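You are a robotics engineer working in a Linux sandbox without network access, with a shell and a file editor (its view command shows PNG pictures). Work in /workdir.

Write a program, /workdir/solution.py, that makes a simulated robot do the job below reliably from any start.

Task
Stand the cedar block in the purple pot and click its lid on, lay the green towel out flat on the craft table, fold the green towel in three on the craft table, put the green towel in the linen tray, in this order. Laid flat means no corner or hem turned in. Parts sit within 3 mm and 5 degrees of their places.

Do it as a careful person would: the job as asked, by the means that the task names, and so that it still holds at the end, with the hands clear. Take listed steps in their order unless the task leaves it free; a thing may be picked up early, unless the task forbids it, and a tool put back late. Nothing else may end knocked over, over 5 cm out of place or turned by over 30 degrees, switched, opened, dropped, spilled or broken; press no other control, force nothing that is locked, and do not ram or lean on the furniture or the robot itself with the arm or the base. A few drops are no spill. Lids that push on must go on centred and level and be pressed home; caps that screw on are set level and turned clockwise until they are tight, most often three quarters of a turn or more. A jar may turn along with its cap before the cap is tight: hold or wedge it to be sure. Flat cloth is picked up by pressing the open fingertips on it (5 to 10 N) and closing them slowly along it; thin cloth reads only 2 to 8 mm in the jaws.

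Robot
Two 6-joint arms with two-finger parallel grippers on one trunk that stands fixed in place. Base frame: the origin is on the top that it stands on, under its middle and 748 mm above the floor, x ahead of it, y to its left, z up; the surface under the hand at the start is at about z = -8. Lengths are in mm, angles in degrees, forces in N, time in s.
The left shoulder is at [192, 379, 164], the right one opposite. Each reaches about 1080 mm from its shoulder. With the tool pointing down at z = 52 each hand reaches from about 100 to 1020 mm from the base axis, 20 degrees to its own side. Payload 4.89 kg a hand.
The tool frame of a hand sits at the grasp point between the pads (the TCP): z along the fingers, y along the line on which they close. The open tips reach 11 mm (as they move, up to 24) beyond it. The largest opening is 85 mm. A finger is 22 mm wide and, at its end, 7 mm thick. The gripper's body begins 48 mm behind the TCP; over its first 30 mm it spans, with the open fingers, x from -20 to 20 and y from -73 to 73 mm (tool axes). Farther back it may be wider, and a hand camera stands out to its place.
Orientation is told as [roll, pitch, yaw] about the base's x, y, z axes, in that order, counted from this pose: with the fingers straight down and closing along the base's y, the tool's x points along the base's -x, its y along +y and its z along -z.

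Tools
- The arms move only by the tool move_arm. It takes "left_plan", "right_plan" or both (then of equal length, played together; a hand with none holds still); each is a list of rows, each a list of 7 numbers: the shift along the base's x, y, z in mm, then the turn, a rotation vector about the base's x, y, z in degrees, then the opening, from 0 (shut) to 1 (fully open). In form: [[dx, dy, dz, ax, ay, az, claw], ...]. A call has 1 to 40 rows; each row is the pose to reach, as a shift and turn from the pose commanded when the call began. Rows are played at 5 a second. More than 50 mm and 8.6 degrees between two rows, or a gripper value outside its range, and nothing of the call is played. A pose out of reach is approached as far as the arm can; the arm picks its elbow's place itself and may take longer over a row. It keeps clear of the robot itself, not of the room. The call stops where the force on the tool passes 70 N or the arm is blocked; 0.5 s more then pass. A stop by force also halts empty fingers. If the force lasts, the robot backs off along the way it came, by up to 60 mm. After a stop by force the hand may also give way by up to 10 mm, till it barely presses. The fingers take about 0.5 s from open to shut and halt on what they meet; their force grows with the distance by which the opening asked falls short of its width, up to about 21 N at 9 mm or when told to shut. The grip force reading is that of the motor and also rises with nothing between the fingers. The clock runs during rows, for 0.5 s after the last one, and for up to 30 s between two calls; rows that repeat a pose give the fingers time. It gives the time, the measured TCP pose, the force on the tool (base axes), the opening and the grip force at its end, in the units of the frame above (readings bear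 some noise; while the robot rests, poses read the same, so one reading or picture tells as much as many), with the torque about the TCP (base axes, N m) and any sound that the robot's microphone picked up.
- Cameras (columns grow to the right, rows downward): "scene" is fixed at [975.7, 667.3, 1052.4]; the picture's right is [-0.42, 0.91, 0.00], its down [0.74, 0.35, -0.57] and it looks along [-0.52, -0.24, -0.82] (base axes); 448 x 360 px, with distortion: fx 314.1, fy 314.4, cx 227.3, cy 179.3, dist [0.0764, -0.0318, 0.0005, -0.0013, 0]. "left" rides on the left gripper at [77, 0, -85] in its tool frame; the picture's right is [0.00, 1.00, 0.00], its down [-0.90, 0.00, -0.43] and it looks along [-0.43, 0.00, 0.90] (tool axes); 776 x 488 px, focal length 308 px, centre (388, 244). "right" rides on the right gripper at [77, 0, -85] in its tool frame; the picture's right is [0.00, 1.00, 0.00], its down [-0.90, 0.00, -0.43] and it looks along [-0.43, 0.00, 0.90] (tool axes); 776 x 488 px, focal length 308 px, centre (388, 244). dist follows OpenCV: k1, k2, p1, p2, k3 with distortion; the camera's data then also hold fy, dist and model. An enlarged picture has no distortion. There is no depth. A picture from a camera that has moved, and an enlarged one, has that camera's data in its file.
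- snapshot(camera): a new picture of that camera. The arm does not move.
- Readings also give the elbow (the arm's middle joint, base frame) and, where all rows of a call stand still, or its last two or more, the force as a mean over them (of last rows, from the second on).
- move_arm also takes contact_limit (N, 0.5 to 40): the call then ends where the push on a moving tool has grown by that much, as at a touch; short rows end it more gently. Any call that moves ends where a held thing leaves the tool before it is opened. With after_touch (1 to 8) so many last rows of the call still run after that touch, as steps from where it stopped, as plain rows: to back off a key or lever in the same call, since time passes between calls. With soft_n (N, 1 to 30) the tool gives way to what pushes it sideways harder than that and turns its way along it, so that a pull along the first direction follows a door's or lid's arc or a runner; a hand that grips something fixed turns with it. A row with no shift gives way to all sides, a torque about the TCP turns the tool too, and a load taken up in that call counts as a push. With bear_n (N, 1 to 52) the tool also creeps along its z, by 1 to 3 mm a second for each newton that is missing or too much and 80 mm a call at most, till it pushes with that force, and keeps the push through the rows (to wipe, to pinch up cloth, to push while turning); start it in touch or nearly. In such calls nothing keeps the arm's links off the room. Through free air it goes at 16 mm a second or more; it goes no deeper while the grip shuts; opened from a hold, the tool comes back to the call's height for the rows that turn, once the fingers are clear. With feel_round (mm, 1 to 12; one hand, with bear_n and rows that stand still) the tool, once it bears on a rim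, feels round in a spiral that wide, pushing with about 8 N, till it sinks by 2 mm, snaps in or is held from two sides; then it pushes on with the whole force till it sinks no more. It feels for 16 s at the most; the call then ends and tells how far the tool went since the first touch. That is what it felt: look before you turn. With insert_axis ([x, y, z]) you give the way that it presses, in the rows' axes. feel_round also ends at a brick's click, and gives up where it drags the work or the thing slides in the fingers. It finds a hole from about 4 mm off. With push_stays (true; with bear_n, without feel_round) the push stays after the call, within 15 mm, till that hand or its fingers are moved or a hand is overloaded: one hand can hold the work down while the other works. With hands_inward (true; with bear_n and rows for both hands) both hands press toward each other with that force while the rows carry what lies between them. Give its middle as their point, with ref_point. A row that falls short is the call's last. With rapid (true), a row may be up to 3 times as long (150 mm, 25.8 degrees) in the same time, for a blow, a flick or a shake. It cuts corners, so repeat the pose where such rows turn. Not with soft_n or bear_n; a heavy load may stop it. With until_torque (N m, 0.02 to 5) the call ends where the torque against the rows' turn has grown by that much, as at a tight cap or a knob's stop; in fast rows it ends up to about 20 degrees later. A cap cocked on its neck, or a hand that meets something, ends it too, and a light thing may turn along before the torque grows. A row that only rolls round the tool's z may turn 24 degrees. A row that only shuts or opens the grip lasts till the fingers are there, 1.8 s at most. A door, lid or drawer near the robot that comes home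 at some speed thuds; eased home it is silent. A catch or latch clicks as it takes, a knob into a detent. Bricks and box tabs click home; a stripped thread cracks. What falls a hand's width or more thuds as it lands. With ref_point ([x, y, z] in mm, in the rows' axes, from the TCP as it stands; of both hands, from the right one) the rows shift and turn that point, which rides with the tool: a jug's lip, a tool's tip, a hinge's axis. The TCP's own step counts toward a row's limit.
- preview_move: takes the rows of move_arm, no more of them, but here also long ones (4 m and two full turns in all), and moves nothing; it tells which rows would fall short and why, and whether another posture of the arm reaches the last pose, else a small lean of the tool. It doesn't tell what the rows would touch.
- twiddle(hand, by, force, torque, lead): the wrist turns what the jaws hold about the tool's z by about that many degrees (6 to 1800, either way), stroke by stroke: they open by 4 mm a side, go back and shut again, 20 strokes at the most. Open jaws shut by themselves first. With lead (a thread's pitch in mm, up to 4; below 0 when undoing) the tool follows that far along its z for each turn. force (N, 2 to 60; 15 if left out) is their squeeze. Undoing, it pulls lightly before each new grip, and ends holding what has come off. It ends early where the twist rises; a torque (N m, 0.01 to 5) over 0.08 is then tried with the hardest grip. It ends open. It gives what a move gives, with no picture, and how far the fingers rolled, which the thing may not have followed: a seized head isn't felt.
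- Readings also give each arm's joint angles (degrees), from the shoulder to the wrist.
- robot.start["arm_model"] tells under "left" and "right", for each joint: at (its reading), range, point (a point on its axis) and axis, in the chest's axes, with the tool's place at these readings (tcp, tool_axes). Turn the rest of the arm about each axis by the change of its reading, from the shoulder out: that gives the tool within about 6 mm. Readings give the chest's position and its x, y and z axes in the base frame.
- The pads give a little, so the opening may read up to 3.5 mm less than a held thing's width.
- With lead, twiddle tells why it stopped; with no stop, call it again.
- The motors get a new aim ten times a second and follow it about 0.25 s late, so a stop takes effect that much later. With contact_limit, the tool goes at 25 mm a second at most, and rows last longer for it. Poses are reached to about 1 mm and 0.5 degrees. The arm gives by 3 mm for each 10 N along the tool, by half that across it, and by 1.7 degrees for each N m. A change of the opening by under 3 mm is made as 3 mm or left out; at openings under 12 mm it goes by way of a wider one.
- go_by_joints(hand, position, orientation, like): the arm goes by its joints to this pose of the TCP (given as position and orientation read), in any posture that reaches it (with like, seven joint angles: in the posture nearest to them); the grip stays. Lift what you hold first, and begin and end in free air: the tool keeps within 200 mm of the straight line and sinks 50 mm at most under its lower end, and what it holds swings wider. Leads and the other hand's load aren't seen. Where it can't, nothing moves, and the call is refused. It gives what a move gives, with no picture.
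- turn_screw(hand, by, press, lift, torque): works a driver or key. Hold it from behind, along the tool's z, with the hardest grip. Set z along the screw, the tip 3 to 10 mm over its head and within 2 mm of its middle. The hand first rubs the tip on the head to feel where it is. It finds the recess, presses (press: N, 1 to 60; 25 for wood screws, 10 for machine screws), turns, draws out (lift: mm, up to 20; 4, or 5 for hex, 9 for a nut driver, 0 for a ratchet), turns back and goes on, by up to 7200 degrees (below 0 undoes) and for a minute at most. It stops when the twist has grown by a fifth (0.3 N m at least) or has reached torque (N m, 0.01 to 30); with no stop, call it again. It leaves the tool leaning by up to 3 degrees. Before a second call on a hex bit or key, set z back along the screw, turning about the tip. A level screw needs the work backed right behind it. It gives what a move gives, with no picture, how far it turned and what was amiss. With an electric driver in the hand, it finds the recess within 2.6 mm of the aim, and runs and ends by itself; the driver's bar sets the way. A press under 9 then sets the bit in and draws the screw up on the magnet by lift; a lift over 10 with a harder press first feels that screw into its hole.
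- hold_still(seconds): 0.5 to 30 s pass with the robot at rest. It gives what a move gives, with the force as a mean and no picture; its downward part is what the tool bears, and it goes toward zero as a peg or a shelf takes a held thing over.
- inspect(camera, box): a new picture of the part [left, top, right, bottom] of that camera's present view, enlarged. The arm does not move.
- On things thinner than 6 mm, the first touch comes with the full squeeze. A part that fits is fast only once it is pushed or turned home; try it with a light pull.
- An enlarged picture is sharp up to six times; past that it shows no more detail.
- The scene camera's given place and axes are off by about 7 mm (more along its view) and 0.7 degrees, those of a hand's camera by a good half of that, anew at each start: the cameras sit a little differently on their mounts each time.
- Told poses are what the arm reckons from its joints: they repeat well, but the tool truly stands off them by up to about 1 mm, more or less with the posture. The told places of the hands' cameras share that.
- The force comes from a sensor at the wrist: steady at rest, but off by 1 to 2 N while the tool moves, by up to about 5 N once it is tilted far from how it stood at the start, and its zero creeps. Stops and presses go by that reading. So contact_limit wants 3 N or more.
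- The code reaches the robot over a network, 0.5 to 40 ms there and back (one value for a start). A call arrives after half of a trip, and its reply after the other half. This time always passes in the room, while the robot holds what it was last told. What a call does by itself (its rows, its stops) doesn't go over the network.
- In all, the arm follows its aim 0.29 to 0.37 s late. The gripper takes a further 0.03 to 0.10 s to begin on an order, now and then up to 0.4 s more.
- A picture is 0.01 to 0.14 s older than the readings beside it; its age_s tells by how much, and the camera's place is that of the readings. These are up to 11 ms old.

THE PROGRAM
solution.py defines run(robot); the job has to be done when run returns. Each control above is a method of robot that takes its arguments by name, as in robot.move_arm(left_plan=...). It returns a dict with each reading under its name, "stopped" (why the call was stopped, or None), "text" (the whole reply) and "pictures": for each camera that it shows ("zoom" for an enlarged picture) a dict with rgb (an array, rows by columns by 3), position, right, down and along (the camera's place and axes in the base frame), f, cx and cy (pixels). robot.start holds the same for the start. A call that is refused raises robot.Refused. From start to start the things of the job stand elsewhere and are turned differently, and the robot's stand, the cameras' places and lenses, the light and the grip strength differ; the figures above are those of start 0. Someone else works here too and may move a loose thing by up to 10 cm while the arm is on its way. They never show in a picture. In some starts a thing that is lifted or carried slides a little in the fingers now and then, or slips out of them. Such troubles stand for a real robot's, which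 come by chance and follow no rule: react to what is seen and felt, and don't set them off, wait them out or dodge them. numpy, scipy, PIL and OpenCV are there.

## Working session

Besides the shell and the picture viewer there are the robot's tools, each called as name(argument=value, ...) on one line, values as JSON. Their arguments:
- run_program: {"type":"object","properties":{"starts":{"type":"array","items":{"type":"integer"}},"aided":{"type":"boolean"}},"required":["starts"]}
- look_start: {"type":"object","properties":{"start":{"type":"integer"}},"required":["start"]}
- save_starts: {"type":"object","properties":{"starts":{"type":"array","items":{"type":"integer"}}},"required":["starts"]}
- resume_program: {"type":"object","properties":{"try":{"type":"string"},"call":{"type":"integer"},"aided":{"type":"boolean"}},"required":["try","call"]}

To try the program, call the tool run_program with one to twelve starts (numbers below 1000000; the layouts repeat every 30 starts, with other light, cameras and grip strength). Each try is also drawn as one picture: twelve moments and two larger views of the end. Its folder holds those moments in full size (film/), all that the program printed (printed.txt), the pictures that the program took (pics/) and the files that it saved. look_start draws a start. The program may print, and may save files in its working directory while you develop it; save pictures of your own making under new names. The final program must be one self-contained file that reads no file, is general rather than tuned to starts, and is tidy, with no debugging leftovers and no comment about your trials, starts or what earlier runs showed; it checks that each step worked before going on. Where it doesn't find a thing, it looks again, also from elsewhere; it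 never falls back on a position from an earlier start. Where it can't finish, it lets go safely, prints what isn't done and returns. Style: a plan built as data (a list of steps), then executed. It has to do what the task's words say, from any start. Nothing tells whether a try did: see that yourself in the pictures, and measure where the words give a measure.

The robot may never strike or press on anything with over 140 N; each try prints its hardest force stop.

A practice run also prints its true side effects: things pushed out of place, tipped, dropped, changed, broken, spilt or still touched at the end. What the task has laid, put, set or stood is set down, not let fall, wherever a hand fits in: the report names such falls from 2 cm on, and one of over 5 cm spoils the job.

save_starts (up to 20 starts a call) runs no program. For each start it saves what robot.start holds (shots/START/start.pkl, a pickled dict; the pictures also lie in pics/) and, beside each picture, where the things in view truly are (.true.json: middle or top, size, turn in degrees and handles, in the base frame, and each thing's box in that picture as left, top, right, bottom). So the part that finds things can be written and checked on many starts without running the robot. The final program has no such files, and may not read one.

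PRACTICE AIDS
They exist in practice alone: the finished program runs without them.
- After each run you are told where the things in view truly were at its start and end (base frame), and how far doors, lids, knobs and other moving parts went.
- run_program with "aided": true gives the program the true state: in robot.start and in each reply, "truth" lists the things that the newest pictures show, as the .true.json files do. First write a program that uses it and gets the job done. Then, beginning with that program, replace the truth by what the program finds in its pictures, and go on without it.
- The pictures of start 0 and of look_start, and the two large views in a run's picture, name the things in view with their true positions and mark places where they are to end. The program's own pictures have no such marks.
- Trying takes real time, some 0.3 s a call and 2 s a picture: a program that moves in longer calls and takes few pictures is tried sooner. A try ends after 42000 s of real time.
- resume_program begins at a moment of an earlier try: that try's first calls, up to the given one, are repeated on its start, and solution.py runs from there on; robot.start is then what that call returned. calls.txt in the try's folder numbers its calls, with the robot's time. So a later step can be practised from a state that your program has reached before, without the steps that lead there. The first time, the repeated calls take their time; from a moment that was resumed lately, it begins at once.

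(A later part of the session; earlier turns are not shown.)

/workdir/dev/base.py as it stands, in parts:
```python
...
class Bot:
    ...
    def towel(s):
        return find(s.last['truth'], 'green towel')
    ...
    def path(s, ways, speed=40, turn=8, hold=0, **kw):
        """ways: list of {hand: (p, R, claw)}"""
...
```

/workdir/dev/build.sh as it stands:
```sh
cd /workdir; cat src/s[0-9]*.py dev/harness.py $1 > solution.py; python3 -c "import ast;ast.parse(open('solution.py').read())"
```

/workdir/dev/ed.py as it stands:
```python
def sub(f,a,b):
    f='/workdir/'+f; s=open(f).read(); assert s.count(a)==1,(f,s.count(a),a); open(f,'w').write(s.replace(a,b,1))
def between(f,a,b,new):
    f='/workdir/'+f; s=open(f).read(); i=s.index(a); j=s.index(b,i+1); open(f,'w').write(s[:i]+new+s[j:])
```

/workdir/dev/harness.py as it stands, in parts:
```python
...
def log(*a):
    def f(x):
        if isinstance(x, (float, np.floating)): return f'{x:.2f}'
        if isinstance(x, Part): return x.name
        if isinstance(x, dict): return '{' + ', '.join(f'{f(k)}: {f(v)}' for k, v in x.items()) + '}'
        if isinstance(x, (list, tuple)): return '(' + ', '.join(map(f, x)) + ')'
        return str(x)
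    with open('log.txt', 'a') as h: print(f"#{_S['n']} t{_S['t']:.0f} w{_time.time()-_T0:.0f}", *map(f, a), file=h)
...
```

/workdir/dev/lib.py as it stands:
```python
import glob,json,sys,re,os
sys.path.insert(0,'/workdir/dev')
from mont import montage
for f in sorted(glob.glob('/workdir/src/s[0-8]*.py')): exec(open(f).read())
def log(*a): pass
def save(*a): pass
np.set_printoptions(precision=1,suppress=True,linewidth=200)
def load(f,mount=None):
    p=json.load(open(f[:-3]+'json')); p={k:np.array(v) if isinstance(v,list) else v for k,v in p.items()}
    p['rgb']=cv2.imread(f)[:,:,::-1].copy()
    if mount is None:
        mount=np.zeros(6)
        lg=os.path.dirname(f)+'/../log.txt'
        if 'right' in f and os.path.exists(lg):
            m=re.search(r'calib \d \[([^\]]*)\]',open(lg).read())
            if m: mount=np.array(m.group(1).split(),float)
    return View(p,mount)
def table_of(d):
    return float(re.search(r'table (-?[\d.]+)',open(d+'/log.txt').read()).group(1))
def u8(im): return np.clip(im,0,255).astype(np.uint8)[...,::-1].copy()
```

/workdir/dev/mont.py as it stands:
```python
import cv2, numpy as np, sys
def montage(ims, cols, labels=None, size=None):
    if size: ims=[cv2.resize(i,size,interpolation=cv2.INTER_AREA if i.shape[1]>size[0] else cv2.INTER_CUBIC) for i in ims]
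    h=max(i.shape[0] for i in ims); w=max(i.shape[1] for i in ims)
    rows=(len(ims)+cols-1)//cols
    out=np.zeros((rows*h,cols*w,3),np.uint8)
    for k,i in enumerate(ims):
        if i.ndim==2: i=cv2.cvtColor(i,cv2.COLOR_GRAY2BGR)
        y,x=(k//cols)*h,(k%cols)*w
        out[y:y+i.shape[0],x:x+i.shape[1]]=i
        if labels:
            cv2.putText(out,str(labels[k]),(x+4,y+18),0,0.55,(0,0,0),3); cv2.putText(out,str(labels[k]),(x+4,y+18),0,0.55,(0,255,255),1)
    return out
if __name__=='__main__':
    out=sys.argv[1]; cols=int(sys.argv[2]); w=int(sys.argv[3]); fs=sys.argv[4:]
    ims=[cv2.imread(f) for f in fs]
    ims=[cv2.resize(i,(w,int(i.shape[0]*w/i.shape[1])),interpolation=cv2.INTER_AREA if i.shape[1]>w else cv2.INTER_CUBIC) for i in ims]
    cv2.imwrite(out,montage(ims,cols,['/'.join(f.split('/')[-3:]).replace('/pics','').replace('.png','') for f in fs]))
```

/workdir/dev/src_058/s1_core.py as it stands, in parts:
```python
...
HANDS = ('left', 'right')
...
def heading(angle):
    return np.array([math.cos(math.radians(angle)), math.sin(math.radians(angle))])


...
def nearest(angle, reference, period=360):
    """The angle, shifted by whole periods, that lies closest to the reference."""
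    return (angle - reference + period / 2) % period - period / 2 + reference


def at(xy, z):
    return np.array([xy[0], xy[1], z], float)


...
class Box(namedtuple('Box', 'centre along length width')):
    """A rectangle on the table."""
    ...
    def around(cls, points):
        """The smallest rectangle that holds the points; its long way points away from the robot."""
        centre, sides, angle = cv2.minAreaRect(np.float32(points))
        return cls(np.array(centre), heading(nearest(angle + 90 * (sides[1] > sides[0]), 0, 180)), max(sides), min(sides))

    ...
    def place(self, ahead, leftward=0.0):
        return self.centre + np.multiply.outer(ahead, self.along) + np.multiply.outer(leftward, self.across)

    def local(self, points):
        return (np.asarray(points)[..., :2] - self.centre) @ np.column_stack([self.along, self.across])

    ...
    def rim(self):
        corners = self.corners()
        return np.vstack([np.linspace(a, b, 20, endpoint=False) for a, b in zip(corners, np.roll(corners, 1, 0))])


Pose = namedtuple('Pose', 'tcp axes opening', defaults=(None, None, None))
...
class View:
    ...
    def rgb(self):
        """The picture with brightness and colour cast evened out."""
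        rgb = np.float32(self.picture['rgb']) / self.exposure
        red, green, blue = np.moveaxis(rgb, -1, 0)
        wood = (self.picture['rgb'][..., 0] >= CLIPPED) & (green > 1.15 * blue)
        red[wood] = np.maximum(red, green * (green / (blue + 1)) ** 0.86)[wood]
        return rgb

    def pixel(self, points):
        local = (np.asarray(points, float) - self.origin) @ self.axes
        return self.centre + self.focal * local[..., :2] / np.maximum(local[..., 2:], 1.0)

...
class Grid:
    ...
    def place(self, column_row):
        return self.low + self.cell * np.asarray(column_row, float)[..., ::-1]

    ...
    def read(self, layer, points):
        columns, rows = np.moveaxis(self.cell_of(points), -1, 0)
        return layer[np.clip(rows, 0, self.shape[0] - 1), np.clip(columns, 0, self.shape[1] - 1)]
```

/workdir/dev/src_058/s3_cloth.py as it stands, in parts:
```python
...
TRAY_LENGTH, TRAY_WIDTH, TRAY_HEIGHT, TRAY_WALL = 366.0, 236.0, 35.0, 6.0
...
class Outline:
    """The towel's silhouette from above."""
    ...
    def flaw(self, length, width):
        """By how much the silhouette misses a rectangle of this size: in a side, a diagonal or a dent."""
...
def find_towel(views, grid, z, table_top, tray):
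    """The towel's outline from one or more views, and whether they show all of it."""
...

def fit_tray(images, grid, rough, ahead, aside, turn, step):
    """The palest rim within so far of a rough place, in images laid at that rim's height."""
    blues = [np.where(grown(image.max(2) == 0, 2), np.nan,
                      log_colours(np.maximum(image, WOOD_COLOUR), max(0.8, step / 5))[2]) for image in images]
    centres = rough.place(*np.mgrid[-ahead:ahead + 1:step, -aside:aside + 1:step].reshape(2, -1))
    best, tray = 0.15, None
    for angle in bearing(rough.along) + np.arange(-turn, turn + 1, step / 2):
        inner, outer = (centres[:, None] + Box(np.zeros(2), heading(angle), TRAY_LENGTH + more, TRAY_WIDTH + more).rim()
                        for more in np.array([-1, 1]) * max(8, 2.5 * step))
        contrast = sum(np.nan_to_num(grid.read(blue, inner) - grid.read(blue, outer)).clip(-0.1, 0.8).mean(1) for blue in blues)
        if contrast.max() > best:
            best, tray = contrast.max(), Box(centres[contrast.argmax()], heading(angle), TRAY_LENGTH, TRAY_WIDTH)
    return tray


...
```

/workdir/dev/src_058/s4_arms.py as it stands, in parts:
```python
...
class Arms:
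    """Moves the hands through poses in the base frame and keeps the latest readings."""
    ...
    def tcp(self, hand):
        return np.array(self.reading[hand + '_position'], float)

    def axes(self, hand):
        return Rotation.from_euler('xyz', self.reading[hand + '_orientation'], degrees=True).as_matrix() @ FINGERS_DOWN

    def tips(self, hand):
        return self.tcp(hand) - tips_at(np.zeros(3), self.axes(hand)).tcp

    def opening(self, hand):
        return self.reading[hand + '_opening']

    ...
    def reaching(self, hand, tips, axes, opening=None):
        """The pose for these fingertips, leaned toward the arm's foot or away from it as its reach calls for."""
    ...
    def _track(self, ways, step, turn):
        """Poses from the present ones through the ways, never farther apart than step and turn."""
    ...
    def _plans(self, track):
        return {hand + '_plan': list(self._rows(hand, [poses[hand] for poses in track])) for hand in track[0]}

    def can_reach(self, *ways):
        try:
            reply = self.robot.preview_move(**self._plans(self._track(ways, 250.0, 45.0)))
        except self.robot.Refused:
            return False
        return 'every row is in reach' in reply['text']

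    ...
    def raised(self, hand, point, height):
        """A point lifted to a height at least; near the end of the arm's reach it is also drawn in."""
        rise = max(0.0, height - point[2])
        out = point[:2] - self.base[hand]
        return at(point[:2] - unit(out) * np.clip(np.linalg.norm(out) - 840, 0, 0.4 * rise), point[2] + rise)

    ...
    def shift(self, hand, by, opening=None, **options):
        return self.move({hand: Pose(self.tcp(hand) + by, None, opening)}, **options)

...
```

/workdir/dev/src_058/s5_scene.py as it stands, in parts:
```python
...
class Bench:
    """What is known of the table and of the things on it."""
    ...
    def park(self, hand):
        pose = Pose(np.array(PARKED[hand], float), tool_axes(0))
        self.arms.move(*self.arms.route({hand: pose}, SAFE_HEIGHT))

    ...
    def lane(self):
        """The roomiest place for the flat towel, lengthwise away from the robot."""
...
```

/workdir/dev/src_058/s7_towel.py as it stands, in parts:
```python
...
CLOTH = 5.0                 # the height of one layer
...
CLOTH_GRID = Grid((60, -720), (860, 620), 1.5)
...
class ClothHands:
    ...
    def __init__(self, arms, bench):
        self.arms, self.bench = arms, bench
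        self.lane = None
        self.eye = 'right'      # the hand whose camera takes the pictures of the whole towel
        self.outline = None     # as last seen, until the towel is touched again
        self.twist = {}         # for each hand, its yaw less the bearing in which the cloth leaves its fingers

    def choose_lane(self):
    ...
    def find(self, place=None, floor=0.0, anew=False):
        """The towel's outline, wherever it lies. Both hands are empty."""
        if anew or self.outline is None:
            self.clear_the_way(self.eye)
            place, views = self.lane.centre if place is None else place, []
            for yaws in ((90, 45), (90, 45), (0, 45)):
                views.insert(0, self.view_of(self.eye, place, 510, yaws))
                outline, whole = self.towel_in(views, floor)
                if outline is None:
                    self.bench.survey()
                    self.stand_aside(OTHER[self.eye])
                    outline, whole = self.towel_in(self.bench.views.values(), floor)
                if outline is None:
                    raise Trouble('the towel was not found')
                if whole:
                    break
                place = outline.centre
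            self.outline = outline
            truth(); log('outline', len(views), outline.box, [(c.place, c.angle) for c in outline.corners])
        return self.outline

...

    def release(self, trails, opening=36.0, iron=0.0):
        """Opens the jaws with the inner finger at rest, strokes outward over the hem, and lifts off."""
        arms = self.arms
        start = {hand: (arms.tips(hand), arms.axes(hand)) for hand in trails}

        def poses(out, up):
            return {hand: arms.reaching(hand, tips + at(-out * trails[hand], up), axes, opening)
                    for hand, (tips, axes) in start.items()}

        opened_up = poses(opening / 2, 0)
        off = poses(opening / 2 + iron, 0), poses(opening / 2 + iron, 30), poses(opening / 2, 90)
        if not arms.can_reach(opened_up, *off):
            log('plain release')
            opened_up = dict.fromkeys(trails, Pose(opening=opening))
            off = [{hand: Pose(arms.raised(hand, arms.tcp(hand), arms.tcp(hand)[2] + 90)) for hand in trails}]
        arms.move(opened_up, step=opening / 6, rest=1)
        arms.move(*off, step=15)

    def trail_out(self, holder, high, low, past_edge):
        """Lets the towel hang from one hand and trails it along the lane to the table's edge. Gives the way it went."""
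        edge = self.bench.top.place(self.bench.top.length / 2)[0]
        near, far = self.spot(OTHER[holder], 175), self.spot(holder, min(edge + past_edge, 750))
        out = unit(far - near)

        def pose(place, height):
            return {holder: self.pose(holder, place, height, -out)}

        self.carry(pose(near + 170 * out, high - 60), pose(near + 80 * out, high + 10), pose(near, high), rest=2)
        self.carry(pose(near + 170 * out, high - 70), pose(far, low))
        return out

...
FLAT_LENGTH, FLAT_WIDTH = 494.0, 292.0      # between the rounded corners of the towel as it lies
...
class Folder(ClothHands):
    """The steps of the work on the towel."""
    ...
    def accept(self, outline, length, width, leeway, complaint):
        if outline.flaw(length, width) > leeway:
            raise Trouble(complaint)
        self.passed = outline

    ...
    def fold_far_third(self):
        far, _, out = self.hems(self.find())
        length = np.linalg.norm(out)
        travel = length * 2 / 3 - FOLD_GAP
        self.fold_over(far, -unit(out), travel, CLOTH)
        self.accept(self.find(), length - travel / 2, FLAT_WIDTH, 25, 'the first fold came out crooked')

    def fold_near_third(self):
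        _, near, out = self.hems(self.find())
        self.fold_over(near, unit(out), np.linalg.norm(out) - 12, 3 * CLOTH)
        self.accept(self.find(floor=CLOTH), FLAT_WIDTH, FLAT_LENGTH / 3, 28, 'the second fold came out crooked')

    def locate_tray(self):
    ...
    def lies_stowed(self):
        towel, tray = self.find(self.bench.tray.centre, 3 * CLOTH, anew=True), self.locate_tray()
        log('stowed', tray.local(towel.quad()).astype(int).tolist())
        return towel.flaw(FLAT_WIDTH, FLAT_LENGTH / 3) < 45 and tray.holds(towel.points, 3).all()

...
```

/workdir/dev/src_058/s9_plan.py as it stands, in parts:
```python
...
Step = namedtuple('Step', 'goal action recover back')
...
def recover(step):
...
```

```bash
cd /workdir && cat > dev/xr.py <<'EOF'

def make_plan(robot):
    arms = Arms(robot); bench = Bench(arms); f = Folder(arms, bench)
    def show(tag):
        for c in ('left', 'right', 'scene'): robot.snapshot(camera=c)
        t = _S['K']['green towel']
        log(tag, [np.r_[tray.local(np.array(c)), c[2]].astype(int).tolist() for c in t['own_corners']],
            {h: (np.r_[tray.local(arms.tips(h)), arms.tips(h)[2]], arms.opening(h), np.degrees(np.arcsin(tray.local(tray.centre - arms.axes(h)[:2, 2])))) for h in HANDS})
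    robot.snapshot(camera='scene')
    t = _S['K']['linen tray']; log(t)
    tray = bench.tray = Box(np.array(t['centre'][:2]), heading(nearest(t['turn'] + 90 if 'turn' in t else t['yaw'] + 90, 0, 180)), TRAY_LENGTH, TRAY_WIDTH)
    bench.table = t['centre'][2] - 17.5
    arms.asked = dict.fromkeys(HANDS, 0)
    def go():
        show('before')
        mv = arms.move
        def move(*ways, **k):
            for w in ways: mv(w, **k); show('moved')
        arms.move = move
        f.release(dict.fromkeys(HANDS, tray.across), opening=40, iron=6)
    return [Step('x', go, lambda: True, 0)]
TRIES_PER_STEP = 1
EOF
sh dev/build.sh dev/xr.py; python3 -c "
import json,glob
t=json.load(open(sorted(glob.glob('/workdir/shots/1/pics/*scene.true.json'))[0]))
print([x for x in (t if isinstance(t,list) else t['things']) if x['name'] in('linen tray',)])"
```

```text
[{'name': 'linen tray', 'centre': [356.0, -490.0, 16.0], 'size': [236.0, 366.0, 35.0], 'yaw': -102.0, 'tilt': 0, 'foot_top_z': [-2.0, 33.0], 'box': [110, 205, 212, 317]}]
```

resume_program(try="059_start421", call=190, aided=true)

```text
start 421: the program ran to its end; ended at 336 s after 21 calls; force stops 0; side effects: none; picture: runs/060_start421/film.png
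truly, at the start (base frame, mm): moth guard pot middle [267.0, 193.0, 17.0], turned -84.0 degrees; cedar block middle [280.0, 297.0, 19.0], turned 67.0 degrees; vented lid middle [276.0, 108.0, 16.0], turned -84.0 degrees; green towel middle [366.0, -86.0, 24.0], its own corners [[299.0, -121.0, 1.0], [334.0, -194.0, 1.0], [332.0, -150.0, 72.0], [502.0, 45.0, 28.0]], 22% lying open; linen top [356.0, -491.0, 4.0], turned -102.0 degrees; small yellow t-shirt middle [630.0, 291.0, 30.0], its own corners (two of the hem, then the upper outer ends) [[551.0, 289.0, 0.0], [624.0, 295.0, 0.0], [676.0, 191.0, -1.0], [578.0, 370.0, -1.0]], the middle of its top edge [713.0, 265.0, 3.0], 21% lying open; bead organiser red lid middle [834.0, 303.0, 44.0], turned to -0.0 degrees (shut 0.0, open 110.0); bead organiser orange lid middle [873.0, 301.0, 44.0], turned to -0.0 degrees (shut 0.0, open 110.0); linen tray middle [356.0, -491.0, 16.0], turned -102.0 degrees; bead organiser yellow lid middle [913.0, 300.0, 44.0], turned to -0.0 degrees (shut 0.0, open 110.0); bead organiser middle [933.0, 301.0, 30.0], turned -2.0 degrees; bead organiser green lid middle [953.0, 299.0, 44.0], turned to -0.0 degrees (shut 0.0, open 110.0)
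truly, at the end (base frame, mm): moth guard pot middle [267.0, 193.0, 17.0], turned -84.0 degrees; vented lid middle [267.0, 193.0, 35.0], turned -84.0 degrees; green towel middle [342.0, -479.0, 15.0], its own corners [[478.0, -537.0, 39.0], [196.0, -459.0, 26.0], [212.0, -387.0, 28.0], [498.0, -449.0, 15.0]], 32% lying open; craft table top [328.0, -139.0, -2.0], turned -92.0 degrees; linen top [356.0, -491.0, 4.0], turned -102.0 degrees; linen tray middle [356.0, -491.0, 16.0], turned -102.0 degrees
truly, parts that move: bead organiser red lid turns from 0 (shut) to 110 (open) degrees: -0 at the start, -0 to -0 on the way, -0 at the end; bead organiser orange lid turns from 0 (shut) to 110 (open) degrees: -0 at the start, -0 to -0 on the way, -0 at the end; bead organiser yellow lid turns from 0 (shut) to 110 (open) degrees: -0 at the start, -0 to -0 on the way, -0 at the end; bead organiser green lid turns from 0 (shut) to 110 (open) degrees: -0 at the start, -0 to -0 on the way, -0 at the end; bead organiser blue lid turns from 0 (shut) to 110 (open) degrees: -0 at the start, -0 to -0 on the way, -0 at the end
All steps are done.
```

```bash
cd /workdir && cat runs/060_start421/log.txt | cut -c1-330; python3 - <<'EOF'
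exec(open('/workdir/dev/lib.py').read())
ims=[];lab=[]
for h in ('left','right'):
    fs=sorted(glob.glob(f'runs/060_start421/pics/*{h}.png'))[-5:]
    for f in fs:
        ims.append(cv2.resize(cv2.imread(f)[60:420,150:630],None,fx=.65,fy=.65)); lab.append(os.path.basename(f))
cv2.imwrite('view/a.png',montage(ims,5,lab))
EOF
```

```text
#1 t330 w555 {name: linen tray, centre: (356.00, -491.00, 16.00), size: (236.00, 366.00, 35.00), yaw: -102.00, tilt: 0, foot_top_z: (-2.00, 33.00)}
#1 t330 w555 STEP x
#4 t330 w557 before ((115, -5, 62), (-134, -25, 71), (-165, 78, 29), (126, 87, 15)) {left: ([104.4 -20.2  20.4], 6.80, [-23.   23.9]), right: ([-138.6  -20.1   17.5], 8.80, [ 23.5 -10.3])}
#9 t332 w567 moved ((129, -15, 46), (-139, -27, 73), (-163, 72, 29), (128, 77, 15)) {left: ([105.7 -39.4  19. ], 40.80, [-26.3  28.1]), right: ([-139.6  -40.5   15.9], 40.40, [23.8 -9.7])}
#13 t333 w573 moved ((127, -22, 46), (-141, -36, 73), (-162, 69, 29), (129, 70, 15)) {left: ([104.3 -46.6  20.7], 40.40, [-26.8  29.9]), right: ([-138.1  -46.4   18. ], 40.40, [ 23.5 -10.4])}
#17 t334 w578 moved ((126, -34, 51), (-146, -33, 72), (-162, 71, 28), (130, 70, 15)) {left: ([103.1 -46.8  47. ], 40.00, [-26.6  29.9]), right: ([-138.2  -46.    47. ], 40.40, [ 23.5 -10.3])}
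#21 t336 w585 moved ((128, -19, 39), (-163, -1, 26), (-162, 71, 28), (130, 70, 15)) {left: ([105.3 -40.2 110. ], 40.00, [-26.9  29.6]), right: ([-139.   -39.8  107.5], 40.40, [ 23.4 -10.2])}
#21 t336 w585 END {cedar block: ([0. 0. 6.], 0), vented lid: ([ 0.  0. 18.], 0)}
#21 t336 w585    T ((478, -537, 39), (196, -459, 26), (212, -387, 28), (498, -449, 15)) 0.32 39.00
```

View /workdir/view/a.png

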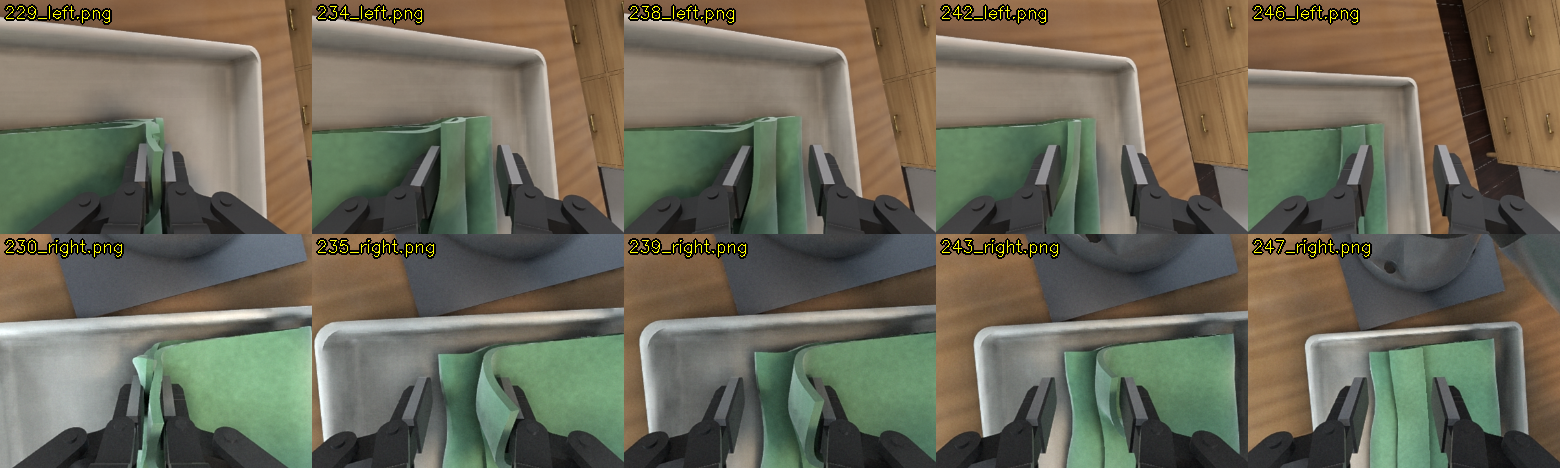

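```bash
cd /workdir && python3 - <<'EOF'
import sys; sys.path.insert(0,'dev')
from ed import *
between('src/s7_towel.py','    def release(self','    def trail_out(self','''    def release(self, trails, opening=36.0, iron=0.0, sweep=0.0):
        """Opens the jaws with the inner finger at rest, strokes outward over the hem, and lifts off.

        A sweep goes on outward higher up, as far as each hand can reach, to tip over a hem that is left standing.
        """
        arms = self.arms
        start = {hand: (arms.tips(hand), arms.axes(hand)) for hand in trails}

        def poses(out, up, more=(0, 0)):
            return {hand: arms.reaching(hand, tips + at(-(opening / 2 + out + extra) * trails[hand], up), axes, opening)
                    for (hand, (tips, axes)), extra in zip(start.items(), more)}

        for more in sorted(product({sweep, sweep / 2, 0}, repeat=len(trails)), key=sum, reverse=True):
            ways = poses(0, 0), poses(iron, 0), poses(iron, 30), poses(iron, 30, more), poses(0, 90, more)
            if arms.can_reach(*ways):
                log('release', more)
                break
        else:
            log('plain release')
            ways = (dict.fromkeys(trails, Pose(opening=opening)),
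                    {hand: Pose(arms.raised(hand, arms.tcp(hand), arms.tcp(hand)[2] + 90)) for hand in trails})
        arms.move(ways[0], step=opening / 6, rest=1)
        arms.move(*ways[1:], step=15)

''')
sub('src/s7_towel.py','opening=40, iron=6)','opening=40, iron=6, sweep=40)')
EOF
sh dev/build.sh dev/xr.py
```

```text
(no output)
```

resume_program(try="059_start421", call=190, aided=true)

```text
start 421: the program ran to its end; ended at 337 s after 25 calls; force stops 0; side effects: none; picture: runs/061_start421/film.png
truly, at the start (base frame, mm): moth guard pot middle [267.0, 193.0, 17.0], turned -84.0 degrees; cedar block middle [280.0, 297.0, 19.0], turned 67.0 degrees; vented lid middle [276.0, 108.0, 16.0], turned -84.0 degrees; green towel middle [366.0, -86.0, 24.0], its own corners [[299.0, -121.0, 1.0], [334.0, -194.0, 1.0], [332.0, -150.0, 72.0], [502.0, 45.0, 28.0]], 22% lying open; linen top [356.0, -491.0, 4.0], turned -102.0 degrees; small yellow t-shirt middle [630.0, 291.0, 30.0], its own corners (two of the hem, then the upper outer ends) [[551.0, 289.0, 0.0], [624.0, 295.0, 0.0], [676.0, 191.0, -1.0], [578.0, 370.0, -1.0]], the middle of its top edge [713.0, 265.0, 3.0], 21% lying open; bead organiser red lid middle [834.0, 303.0, 44.0], turned to -0.0 degrees (shut 0.0, open 110.0); bead organiser orange lid middle [873.0, 301.0, 44.0], turned to -0.0 degrees (shut 0.0, open 110.0); linen tray middle [356.0, -491.0, 16.0], turned -102.0 degrees; bead organiser yellow lid middle [913.0, 300.0, 44.0], turned to -0.0 degrees (shut 0.0, open 110.0); bead organiser middle [933.0, 301.0, 30.0], turned -2.0 degrees; bead organiser green lid middle [953.0, 299.0, 44.0], turned to -0.0 degrees (shut 0.0, open 110.0)
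truly, at the end (base frame, mm): moth guard pot middle [267.0, 193.0, 17.0], turned -84.0 degrees; vented lid middle [267.0, 193.0, 35.0], turned -84.0 degrees; green towel middle [342.0, -478.0, 15.0], its own corners [[478.0, -537.0, 39.0], [196.0, -459.0, 26.0], [212.0, -387.0, 28.0], [498.0, -449.0, 15.0]], 32% lying open; craft table top [328.0, -139.0, -2.0], turned -92.0 degrees; linen top [356.0, -491.0, 4.0], turned -102.0 degrees; linen tray middle [356.0, -491.0, 16.0], turned -102.0 degrees
truly, parts that move: bead organiser red lid turns from 0 (shut) to 110 (open) degrees: -0 at the start, -0 to -0 on the way, -0 at the end; bead organiser orange lid turns from 0 (shut) to 110 (open) degrees: -0 at the start, -0 to -0 on the way, -0 at the end; bead organiser yellow lid turns from 0 (shut) to 110 (open) degrees: -0 at the start, -0 to -0 on the way, -0 at the end; bead organiser green lid turns from 0 (shut) to 110 (open) degrees: -0 at the start, -0 to -0 on the way, -0 at the end
All steps are done.
```

```bash
cd /workdir && cat runs/061_start421/log.txt | cut -c1-260 | tail -10
```

```text
#1 t330 w43 STEP x
#4 t330 w45 before ((115, -5, 62), (-134, -25, 71), (-165, 78, 29), (126, 87, 15)) {left: ([104.4 -20.2  20.4], 6.80, [-23.   23.9]), right: ([-138.6  -20.1   17.5], 8.80, [ 23.5 -10.3])}
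#5 t330 w45 release (0.00, 0.00)
#9 t332 w55 moved ((129, -15, 46), (-139, -27, 73), (-163, 72, 29), (128, 77, 15)) {left: ([105.7 -39.4  19. ], 40.80, [-26.3  28.1]), right: ([-139.6  -40.5   15.9], 40.40, [23.8 -9.7])}
#13 t333 w62 moved ((127, -22, 46), (-141, -36, 73), (-162, 69, 29), (129, 70, 15)) {left: ([104.3 -46.6  20.7], 40.40, [-26.8  29.9]), right: ([-138.1  -46.4   18. ], 40.40, [ 23.5 -10.4])}
#17 t334 w68 moved ((127, -34, 51), (-147, -33, 71), (-162, 71, 28), (130, 70, 15)) {left: ([103.2 -46.9  47.1], 40.00, [-26.6  29.9]), right: ([-138.9  -45.9   47.3], 40.40, [ 23.5 -10.3])}
#21 t335 w72 moved ((127, -35, 52), (-146, -33, 72), (-162, 71, 28), (130, 70, 15)) {left: ([105.2 -46.2  50.5], 40.00, [-26.9  29.6]), right: ([-138.2  -46.4   47.2], 40.40, [ 23.6 -10.4])}
#25 t337 w79 moved ((128, -19, 39), (-163, -1, 26), (-162, 71, 28), (130, 70, 15)) {left: ([103.8 -39.8 110.4], 40.00, [-26.6  30. ]), right: ([-138.8  -39.4  108. ], 40.40, [ 23.4 -10.2])}
#25 t337 w79 END {vented lid: ([ 0.  0. 18.], 0)}
#25 t337 w79    T ((478, -537, 39), (196, -459, 26), (212, -387, 28), (498, -449, 15)) 0.32 39.00
```

```bash
cd /workdir && cat >> dev/xr.py <<'EOF'
def _cr(self, *ways):
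    reply = self.robot.preview_move(**self._plans(self._track(ways, 250.0, 45.0)))
    log('PV', reply['text'][:600].replace('\n', ' | '))
    return 'every row is in reach' in reply['text']
Arms.can_reach = _cr
EOF
sed -i 's/^        arms.move = move/        log(arms.reading["text"][:1200], arms.base)/' dev/xr.py; sh dev/build.sh dev/xr.py
```

```text
(no output)
```

resume_program(try="059_start421", call=190, aided=true)

```text
start 421: the program ran to its end; ended at 334 s after 7 calls; force stops 0; side effects: none; picture: runs/062_start421/film.png
truly, at the start (base frame, mm): moth guard pot middle [267.0, 193.0, 17.0], turned -84.0 degrees; cedar block middle [280.0, 297.0, 19.0], turned 67.0 degrees; vented lid middle [276.0, 108.0, 16.0], turned -84.0 degrees; green towel middle [366.0, -86.0, 24.0], its own corners [[299.0, -121.0, 1.0], [334.0, -194.0, 1.0], [332.0, -150.0, 72.0], [502.0, 45.0, 28.0]], 22% lying open; linen top [356.0, -491.0, 4.0], turned -102.0 degrees; small yellow t-shirt middle [630.0, 291.0, 30.0], its own corners (two of the hem, then the upper outer ends) [[551.0, 289.0, 0.0], [624.0, 295.0, 0.0], [676.0, 191.0, -1.0], [578.0, 370.0, -1.0]], the middle of its top edge [713.0, 265.0, 3.0], 21% lying open; bead organiser red lid middle [834.0, 303.0, 44.0], turned to -0.0 degrees (shut 0.0, open 110.0); bead organiser orange lid middle [873.0, 301.0, 44.0], turned to -0.0 degrees (shut 0.0, open 110.0); linen tray middle [356.0, -491.0, 16.0], turned -102.0 degrees; bead organiser yellow lid middle [913.0, 300.0, 44.0], turned to -0.0 degrees (shut 0.0, open 110.0); bead organiser middle [933.0, 301.0, 30.0], turned -2.0 degrees; bead organiser green lid middle [953.0, 299.0, 44.0], turned to -0.0 degrees (shut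 0.0, open 110.0)
truly, at the end (base frame, mm): moth guard pot middle [267.0, 193.0, 17.0], turned -84.0 degrees; vented lid middle [267.0, 193.0, 35.0], turned -84.0 degrees; green towel middle [342.0, -477.0, 15.0], its own corners [[478.0, -537.0, 41.0], [197.0, -458.0, 26.0], [212.0, -386.0, 28.0], [498.0, -447.0, 15.0]], 32% lying open; craft table top [328.0, -139.0, -2.0], turned -92.0 degrees; linen top [356.0, -491.0, 4.0], turned -102.0 degrees; linen tray middle [356.0, -491.0, 16.0], turned -102.0 degrees
truly, parts that move: bead organiser red lid turns from 0 (shut) to 110 (open) degrees: -0 at the start, -0 to -0 on the way, -0 at the end; bead organiser orange lid turns from 0 (shut) to 110 (open) degrees: -0 at the start, -0 to -0 on the way, -0 at the end; bead organiser yellow lid turns from 0 (shut) to 110 (open) degrees: -0 at the start, -0 to -0 on the way, -0 at the end; bead organiser green lid turns from 0 (shut) to 110 (open) degrees: -0 at the start, -0 to -0 on the way, -0 at the end
All steps are done.
```

```bash
cd /workdir && cat runs/062_start421/log.txt | cut -c1-520 | tail -40
```

```text
#1 t330 w44 {name: linen tray, centre: (356.00, -491.00, 16.00), size: (236.00, 366.00, 35.00), yaw: -102.00, tilt: 0, foot_top_z: (-2.00, 33.00)}
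#1 t330 w44 STEP x
#4 t330 w46 before ((115, -5, 62), (-134, -25, 71), (-165, 78, 29), (126, 87, 15)) {left: ([104.4 -20.2  20.4], 6.80, [-23.   23.9]), right: ([-138.6  -20.1   17.5], 8.80, [ 23.5 -10.3])}
#4 t330 w46 t: 330.3
left_position: [446.8, -521.0, 44.4]
left_orientation: [26.8, 22.2, 175.2]
left_contact_force: [-6.0, 1.1, 8.5]
left_wrist_torque: [0.45, -0.2, 0.26]
left_opening: 6.8
left_grip_force: 37.3
left_joint angles: [60.4, 74.3, 0.0, 29.1, 137.6, 91.4, -130.2]
left_elbow: [256.1, 60.9, 279.0]
right_position: [224.7, -488.0, 43.6]
right_orientation: [10.1, 24.0, -12.4]
right_contact_force: [2.3, 2.0, 7.2]
right_wrist_torque: [0.0, -0.18, 0.06]
right_opening: 8.8
right_grip_force: 33.6
right_joint angles: [-55.8, -17.9, 0.0, 150.6, 108.1, 98.6, -39.4]
right_elbow: [-8.1, -308.1, 568.0]
left joints allow a turn about the tool's z of: [40.0, -300.0]
right joints allow a turn about the tool's z of: [210.0, -130.0]
chest position: [-0.1, 0.1, 163.8]
chest axes: [[1.0, 0.0, 0.0001], [0.0, 1.0, -0.0002], [-0.0001, 0.0002, 1.0]] {left: [ 60. 420.], right: [  60. -420.]}
#5 t330 w46 PV every row is in reach
#5 t330 w46 release (0.00, 0.00)
#7 t334 w64 END {vented lid: ([ 0.  0. 18.], 0)}
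#7 t334 w64    T ((478, -537, 41), (197, -458, 26), (212, -386, 28), (498, -447, 15)) 0.32 41.00
```

```bash
cd /workdir && sed -i 's/opening=40, iron=6)/opening=40, iron=6, sweep=40); show("after")/; s/^        log(arms.reading\["text"\].*/        pass/' dev/xr.py; sh dev/build.sh dev/xr.py
```

```text
(no output)
```

resume_program(try="059_start421", call=190, aided=true)

```text
start 421: the program ran to its end; ended at 335 s after 12 calls; force stops 0; side effects: none; picture: runs/063_start421/film.png
truly, at the start (base frame, mm): moth guard pot middle [267.0, 193.0, 17.0], turned -84.0 degrees; cedar block middle [280.0, 297.0, 19.0], turned 67.0 degrees; vented lid middle [276.0, 108.0, 16.0], turned -84.0 degrees; green towel middle [366.0, -86.0, 24.0], its own corners [[299.0, -121.0, 1.0], [334.0, -194.0, 1.0], [332.0, -150.0, 72.0], [502.0, 45.0, 28.0]], 22% lying open; linen top [356.0, -491.0, 4.0], turned -102.0 degrees; small yellow t-shirt middle [630.0, 291.0, 30.0], its own corners (two of the hem, then the upper outer ends) [[551.0, 289.0, 0.0], [624.0, 295.0, 0.0], [676.0, 191.0, -1.0], [578.0, 370.0, -1.0]], the middle of its top edge [713.0, 265.0, 3.0], 21% lying open; bead organiser red lid middle [834.0, 303.0, 44.0], turned to -0.0 degrees (shut 0.0, open 110.0); bead organiser orange lid middle [873.0, 301.0, 44.0], turned to -0.0 degrees (shut 0.0, open 110.0); linen tray middle [356.0, -491.0, 16.0], turned -102.0 degrees; bead organiser yellow lid middle [913.0, 300.0, 44.0], turned to -0.0 degrees (shut 0.0, open 110.0); bead organiser middle [933.0, 301.0, 30.0], turned -2.0 degrees; bead organiser green lid middle [953.0, 299.0, 44.0], turned to -0.0 degrees (shut 0.0, open 110.0)
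truly, at the end (base frame, mm): moth guard pot middle [267.0, 193.0, 17.0], turned -84.0 degrees; vented lid middle [267.0, 193.0, 35.0], turned -84.0 degrees; green towel middle [341.0, -481.0, 15.0], its own corners [[462.0, -593.0, 36.0], [186.0, -529.0, 29.0], [212.0, -386.0, 28.0], [498.0, -448.0, 15.0]], 33% lying open; craft table top [328.0, -139.0, -2.0], turned -92.0 degrees; linen tray middle [356.0, -491.0, 16.0], turned -102.0 degrees
truly, parts that move: bead organiser red lid turns from 0 (shut) to 110 (open) degrees: -0 at the start, -0 to -0 on the way, -0 at the end; bead organiser orange lid turns from 0 (shut) to 110 (open) degrees: -0 at the start, -0 to -0 on the way, -0 at the end; bead organiser yellow lid turns from 0 (shut) to 110 (open) degrees: -0 at the start, -0 to -0 on the way, -0 at the end; bead organiser green lid turns from 0 (shut) to 110 (open) degrees: -0 at the start, -0 to -0 on the way, -0 at the end
All steps are done.
```

```bash
cd /workdir && cat runs/063_start421/log.txt | cut -c1-320 | tail -12
```

```text
#1 t330 w45 {name: linen tray, centre: (356.00, -491.00, 16.00), size: (236.00, 366.00, 35.00), yaw: -102.00, tilt: 0, foot_top_z: (-2.00, 33.00)}
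#1 t330 w45 STEP x
#4 t330 w47 before ((115, -5, 62), (-134, -25, 71), (-165, 78, 29), (126, 87, 15)) {left: ([104.4 -20.2  20.4], 6.80, [-23.   23.9]), right: ([-138.6  -20.1   17.5], 8.80, [ 23.5 -10.3])}
#5 t330 w48 PV left hand would fall short: row 5 (row 5: the arm would meet the robot's body; short by 7.0 mm and 7.0 degrees; another posture of the arm reaches the last pose)
#6 t330 w48 PV left hand would fall short: row 5 (row 5: the arm would meet the robot's body; short by 7.0 mm and 7.0 degrees; another posture of the arm reaches the last pose)
#7 t330 w48 PV every row is in reach
#7 t330 w48 release (20.00, 40)
#12 t335 w68 after ((124, -77, 36), (-158, -72, 29), (-162, 72, 28), (129, 71, 15)) {left: ([103.9 -61.3 108.2], 40.80, [-29.3  34.3]), right: ([-139.   -80.   107.5], 40.40, [ 23.5 -10.1])}
#12 t335 w68 END {vented lid: ([ 0.  0. 18.], 0)}
#12 t335 w68    T ((462, -593, 36), (186, -529, 29), (212, -386, 28), (498, -448, 15)) 0.33 37.00
```

```bash
cd /workdir && cat > dev/u1.py <<'EOF'
exec(open('/workdir/dev/lib.py').read())
import pickle
from multiprocessing import Pool
top=Box(np.array([400.,0]),heading(0),900,1700)
def one(d):
    out=[]
    for f in sorted(glob.glob(d+'/pics/*t.png'))[-12:]:
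        try: v=load(f)
        except Exception: continue
        if v.origin[2]<400: continue
        o,whole=find_towel([v],CLOTH_GRID,10,top,None)
        if o is None or not whole: continue
        kind='first' if o.flaw(335,295)<25 else ('tray' if o.centre[1]<-280 else 'second') if o.flaw(295,165)<45 else None
        if kind: out.append((kind,f,o.points))
    return out
ds=[d for d in sorted(glob.glob('/workdir/runs/0*')) if int(d.split('/')[-1][:3]) in (38,50,56,57,58,59) or 39<=int(d.split('/')[-1][:3])<=49]
with Pool(4) as p: r=sum(p.map(one,ds),[])
pickle.dump(r,open('/workdir/dev/tops.pkl','wb')); print(len(r))
EOF
timeout 550 python3 dev/u1.py
cat > dev/u2.py <<'EOF'
exec(open('/workdir/dev/lib.py').read())
import pickle
def ridge(view, box, z, margin=24):
    ahead, aside = np.mgrid[15 - box.length / 2:box.length / 2 - 15:1.5, margin - box.width / 2:box.width / 2 - margin:1.5]
    pts = box.place(ahead, aside)
    px = np.float32(view.pixel(np.dstack([pts, np.full(ahead.shape, z)])))
    light = np.log(cv2.remap(view.rgb.mean(2), px[..., 0], px[..., 1], cv2.INTER_LINEAR) + 6)
    a, b = (cv2.GaussianBlur(light, (0, 0), s, sigmaY=5) for s in (1, 3))
    return float(np.median(np.ptp(a - b, axis=1)))
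R={}
for kind,f,pts in pickle.load(open('/workdir/dev/tops.pkl','rb')):
    R.setdefault(kind,[]).append((ridge(load(f),Box.around(pts) if kind!='first' else (lambda b: Box(b.centre,b.across,b.width,170))(Box.around(pts)),10),f[14:]))
for k,v in R.items():
    v.sort(); print(k,len(v),np.round(1000*np.percentile([x[0] for x in v],[0,10,25,50,75,90,97,100])))
    if k!='first': print([(round(1000*a),f.replace('pics/','').replace('start','')[:-4]) for a,f in v[-12:]])
pickle.dump(R,open('/workdir/dev/ridges.pkl','wb'))
EOF
python3 dev/u2.py
```

```text
401
first 63 [ 86. 106. 136. 196. 249. 332. 385. 514.]
second 140 [ 9. 14. 15. 18. 22. 28. 32. 39.]
[(29, '038_212/362_right'), (29, '039_212/258_right'), (30, '038_212/356_right'), (30, '048_210/280_right'), (31, '059_422/288_right'), (31, '059_429/237_right'), (31, '059_422/295_right'), (32, '059_429/231_right'), (33, '058_418/209_right'), (36, '058_418/216_right'), (38, '050_404/206_right'), (39, '050_404/212_right')]
tray 198 [ 12.  14.  16.  18.  21.  23.  27. 148.]
[(24, '056_320/254_right'), (25, '056_320/281_right'), (25, '056_302/295_right'), (26, '056_320/260_right'), (27, '057_307/389_right'), (27, '056_320/263_right'), (27, '050_404/233_right'), (27, '050_404/230_right'), (28, '056_320/257_right'), (31, '048_209/433_left'), (147, '059_421/235_right'), (148, '059_421/238_right')]
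```

```bash
cd /workdir && python3 - <<'EOF'
import sys; sys.path.insert(0,'dev')
from ed import *
sub('src/s3_cloth.py','def fit_tray(images','''def shows_hem(view, box, z):
    """Whether a hem or a crease runs along the top of the folded towel, away from its edges."""
    half_length, half_width = box.length / 2 - 15, box.width / 2 - 30
    points = box.place(*np.mgrid[-half_length:half_length:1.5, -half_width:half_width:1.5])
    pixels = np.float32(view.pixel(np.insert(points, 2, z, axis=2)))
    light = np.log(cv2.remap(view.rgb.mean(2), pixels, None, cv2.INTER_LINEAR) + 6)
    fine, coarse = (cv2.GaussianBlur(light, (0, 0), blur, sigmaY=5) for blur in (1, 3))
    log('hem line', 1000 * np.median(np.ptp(fine - coarse, axis=1)))
    return np.median(np.ptp(fine - coarse, axis=1)) > 0.065


def fit_tray(images''')
f='src/s7_towel.py'
sub(f,"poses(0, 90, more)","poses(0, 90, np.divide(more, 2))")
sub(f,"        self.outline = None     # as last seen","        self.view = None        # the last of those pictures\n        self.outline = None     # as last seen")
sub(f,"            self.outline = outline\n","            self.outline, self.view = outline, views[0]\n")
sub(f,"""        self.accept(self.find(floor=CLOTH), FLAT_WIDTH, FLAT_LENGTH / 3, 28, 'the second fold came out crooked')
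""","""        towel = self.find(floor=CLOTH)
        self.accept(towel, self.lies_folded(towel, 28), 'the second fold came out crooked')
""")
sub(f,"""        self.accept(self.find(), length - travel / 2, FLAT_WIDTH, 25, 'the first fold came out crooked')
""","""        towel = self.find()
        self.accept(towel, towel.flaw(length - travel / 2, FLAT_WIDTH) < 25, 'the first fold came out crooked')

    def lies_folded(self, towel, leeway):
        \"\"\"Whether the towel just seen covers a third of its size and has a smooth top.\"\"\"
        return (towel.flaw(FLAT_WIDTH, FLAT_LENGTH / 3) < leeway
                and not shows_hem(self.view, towel.box, self.bench.table + 3 * CLOTH))
""")
sub(f,"towel.flaw(FLAT_WIDTH, FLAT_LENGTH / 3) < 45 and","self.lies_folded(towel, 45) and")
EOF
grep -n -A6 "def accept" src/s7_towel.py
```

```text
254:    def accept(self, outline, length, width, leeway, complaint):
255-        if outline.flaw(length, width) > leeway:
256-            raise Trouble(complaint)
257-        self.passed = outline
258-
259-    def handy(self, bite):
260-        """Whether one hand can take the crumpled towel there."""
```

```bash
cd /workdir && python3 - <<'EOF'
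import sys; sys.path.insert(0,'dev')
from ed import *
sub('src/s7_towel.py',"""    def accept(self, outline, length, width, leeway, complaint):
        if outline.flaw(length, width) > leeway:
""","""    def accept(self, outline, neat, complaint):
        if not neat:
""")
EOF
cat > dev/u3.py <<'EOF'
exec(open('/workdir/dev/lib.py').read())
import pickle
vals=[]
def log(_,x): vals.append(x)
R={}
for kind,f,pts in pickle.load(open('/workdir/dev/tops.pkl','rb')):
    b=Box.around(pts)
    shows_hem(load(f),b if kind!='first' else Box(b.centre,b.across,b.width,170),10); R.setdefault(kind,[]).append(vals[-1])
for k,v in R.items(): print(k,np.sort(v)[:4],np.sort(v)[-5:])
EOF
python3 dev/u3.py
cat > dev/xu.py <<'EOF'

_mp = make_plan
def make_plan(robot):
    plan = _mp(robot); f = plan[-1].action.__self__
    robot.snapshot(camera='scene')
    f.bench.table = _S['K']['linen tray']['centre'][2] - 17.5
    f.arms.shift('left', np.array([0, 250, 100.0])); f.bench.park('left'); f.choose_lane()
    f.passed = Outline(f.lane.rim())
    return plan
def execute(plan):
    index, mishaps = 8, [0] * len(plan)
    while index < len(plan) and max(mishaps) < 4:
        step = plan[index]; log('STEP', step.goal)
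        try:
            step.action(); index += 1
        except Trouble as trouble:
            print(f'{step.goal}: {trouble}'); log('TROUBLE', trouble); mishaps[index] += 1
            if not recover(step): index -= step.back
    return plan[index:]
EOF
sh dev/build.sh dev/xu.py
```

```text
first [85.9 89.9 91.4 91.6] [347.7 359.  365.1 504.3 514. ]
second [ 8.7 10.4 10.9 11.4] [34.  34.1 34.8 40.9 43.7]
tray [12.2 12.7 12.8 12.9] [ 29.6  31.   34.1 144.2 144.9]
```

resume_program(try="059_start421", call=193, aided=true)

```text
start 421: the program ran to its end; ended at 718 s after 198 calls; force stops 0; side effects: none; picture: runs/064_start421/film.png
truly, at the start (base frame, mm): moth guard pot middle [267.0, 193.0, 17.0], turned -84.0 degrees; cedar block middle [280.0, 297.0, 19.0], turned 67.0 degrees; vented lid middle [276.0, 108.0, 16.0], turned -84.0 degrees; green towel middle [366.0, -86.0, 24.0], its own corners [[299.0, -121.0, 1.0], [334.0, -194.0, 1.0], [332.0, -150.0, 72.0], [502.0, 45.0, 28.0]], 22% lying open; linen top [356.0, -491.0, 4.0], turned -102.0 degrees; small yellow t-shirt middle [630.0, 291.0, 30.0], its own corners (two of the hem, then the upper outer ends) [[551.0, 289.0, 0.0], [624.0, 295.0, 0.0], [676.0, 191.0, -1.0], [578.0, 370.0, -1.0]], the middle of its top edge [713.0, 265.0, 3.0], 21% lying open; bead organiser red lid middle [834.0, 303.0, 44.0], turned to -0.0 degrees (shut 0.0, open 110.0); bead organiser orange lid middle [873.0, 301.0, 44.0], turned to -0.0 degrees (shut 0.0, open 110.0); linen tray middle [356.0, -491.0, 16.0], turned -102.0 degrees; bead organiser yellow lid middle [913.0, 300.0, 44.0], turned to -0.0 degrees (shut 0.0, open 110.0); bead organiser middle [933.0, 301.0, 30.0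], turned -2.0 degrees; bead organiser green lid middle [953.0, 299.0, 44.0], turned to -0.0 degrees (shut 0.0, open 110.0)
truly, at the end (base frame, mm): moth guard pot middle [267.0, 193.0, 17.0], turned -84.0 degrees; vented lid middle [267.0, 193.0, 35.0], turned -84.0 degrees; green towel middle [355.0, -480.0, 13.0], its own corners [[513.0, -463.0, 13.0], [231.0, -376.0, 13.0], [201.0, -532.0, 8.0], [458.0, -617.0, 23.0]], 36% lying open; craft table top [328.0, -139.0, -2.0], turned -92.0 degrees; linen top [356.0, -491.0, 4.0], turned -102.0 degrees; linen tray middle [356.0, -491.0, 16.0], turned -102.0 degrees; small yellow t-shirt middle [630.0, 291.0, 30.0], its own corners (two of the hem, then the upper outer ends) [[551.0, 289.0, 0.0], [624.0, 295.0, 0.0], [676.0, 191.0, -1.0], [578.0, 370.0, -1.0]], the middle of its top edge [713.0, 265.0, 3.0], 21% lying open; little grey board middle [267.0, 193.0, 4.0], turned -84.0 degrees
truly, parts that move: bead organiser red lid turns from 0 (shut) to 110 (open) degrees: -0 at the start, -0 to -0 on the way, -0 at the end; bead organiser orange lid turns from 0 (shut) to 110 (open) degrees: -0 at the start, -0 to -0 on the way, -0 at the end; bead organiser yellow lid turns from 0 (shut) to 110 (open) degrees: -0 at the start, -0 to -0 on the way, -0 at the end; bead organiser green lid turns from 0 (shut) to 110 (open) degrees: -0 at the start, -0 to -0 on the way, -0 at the end; bead organiser blue lid turns from 0 (shut) to 110 (open) degrees: -0 at the start, -0 to -0 on the way, -0 at the end
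put it in the linen tray: the towel does not lie neatly in the tray
All steps are done.
```

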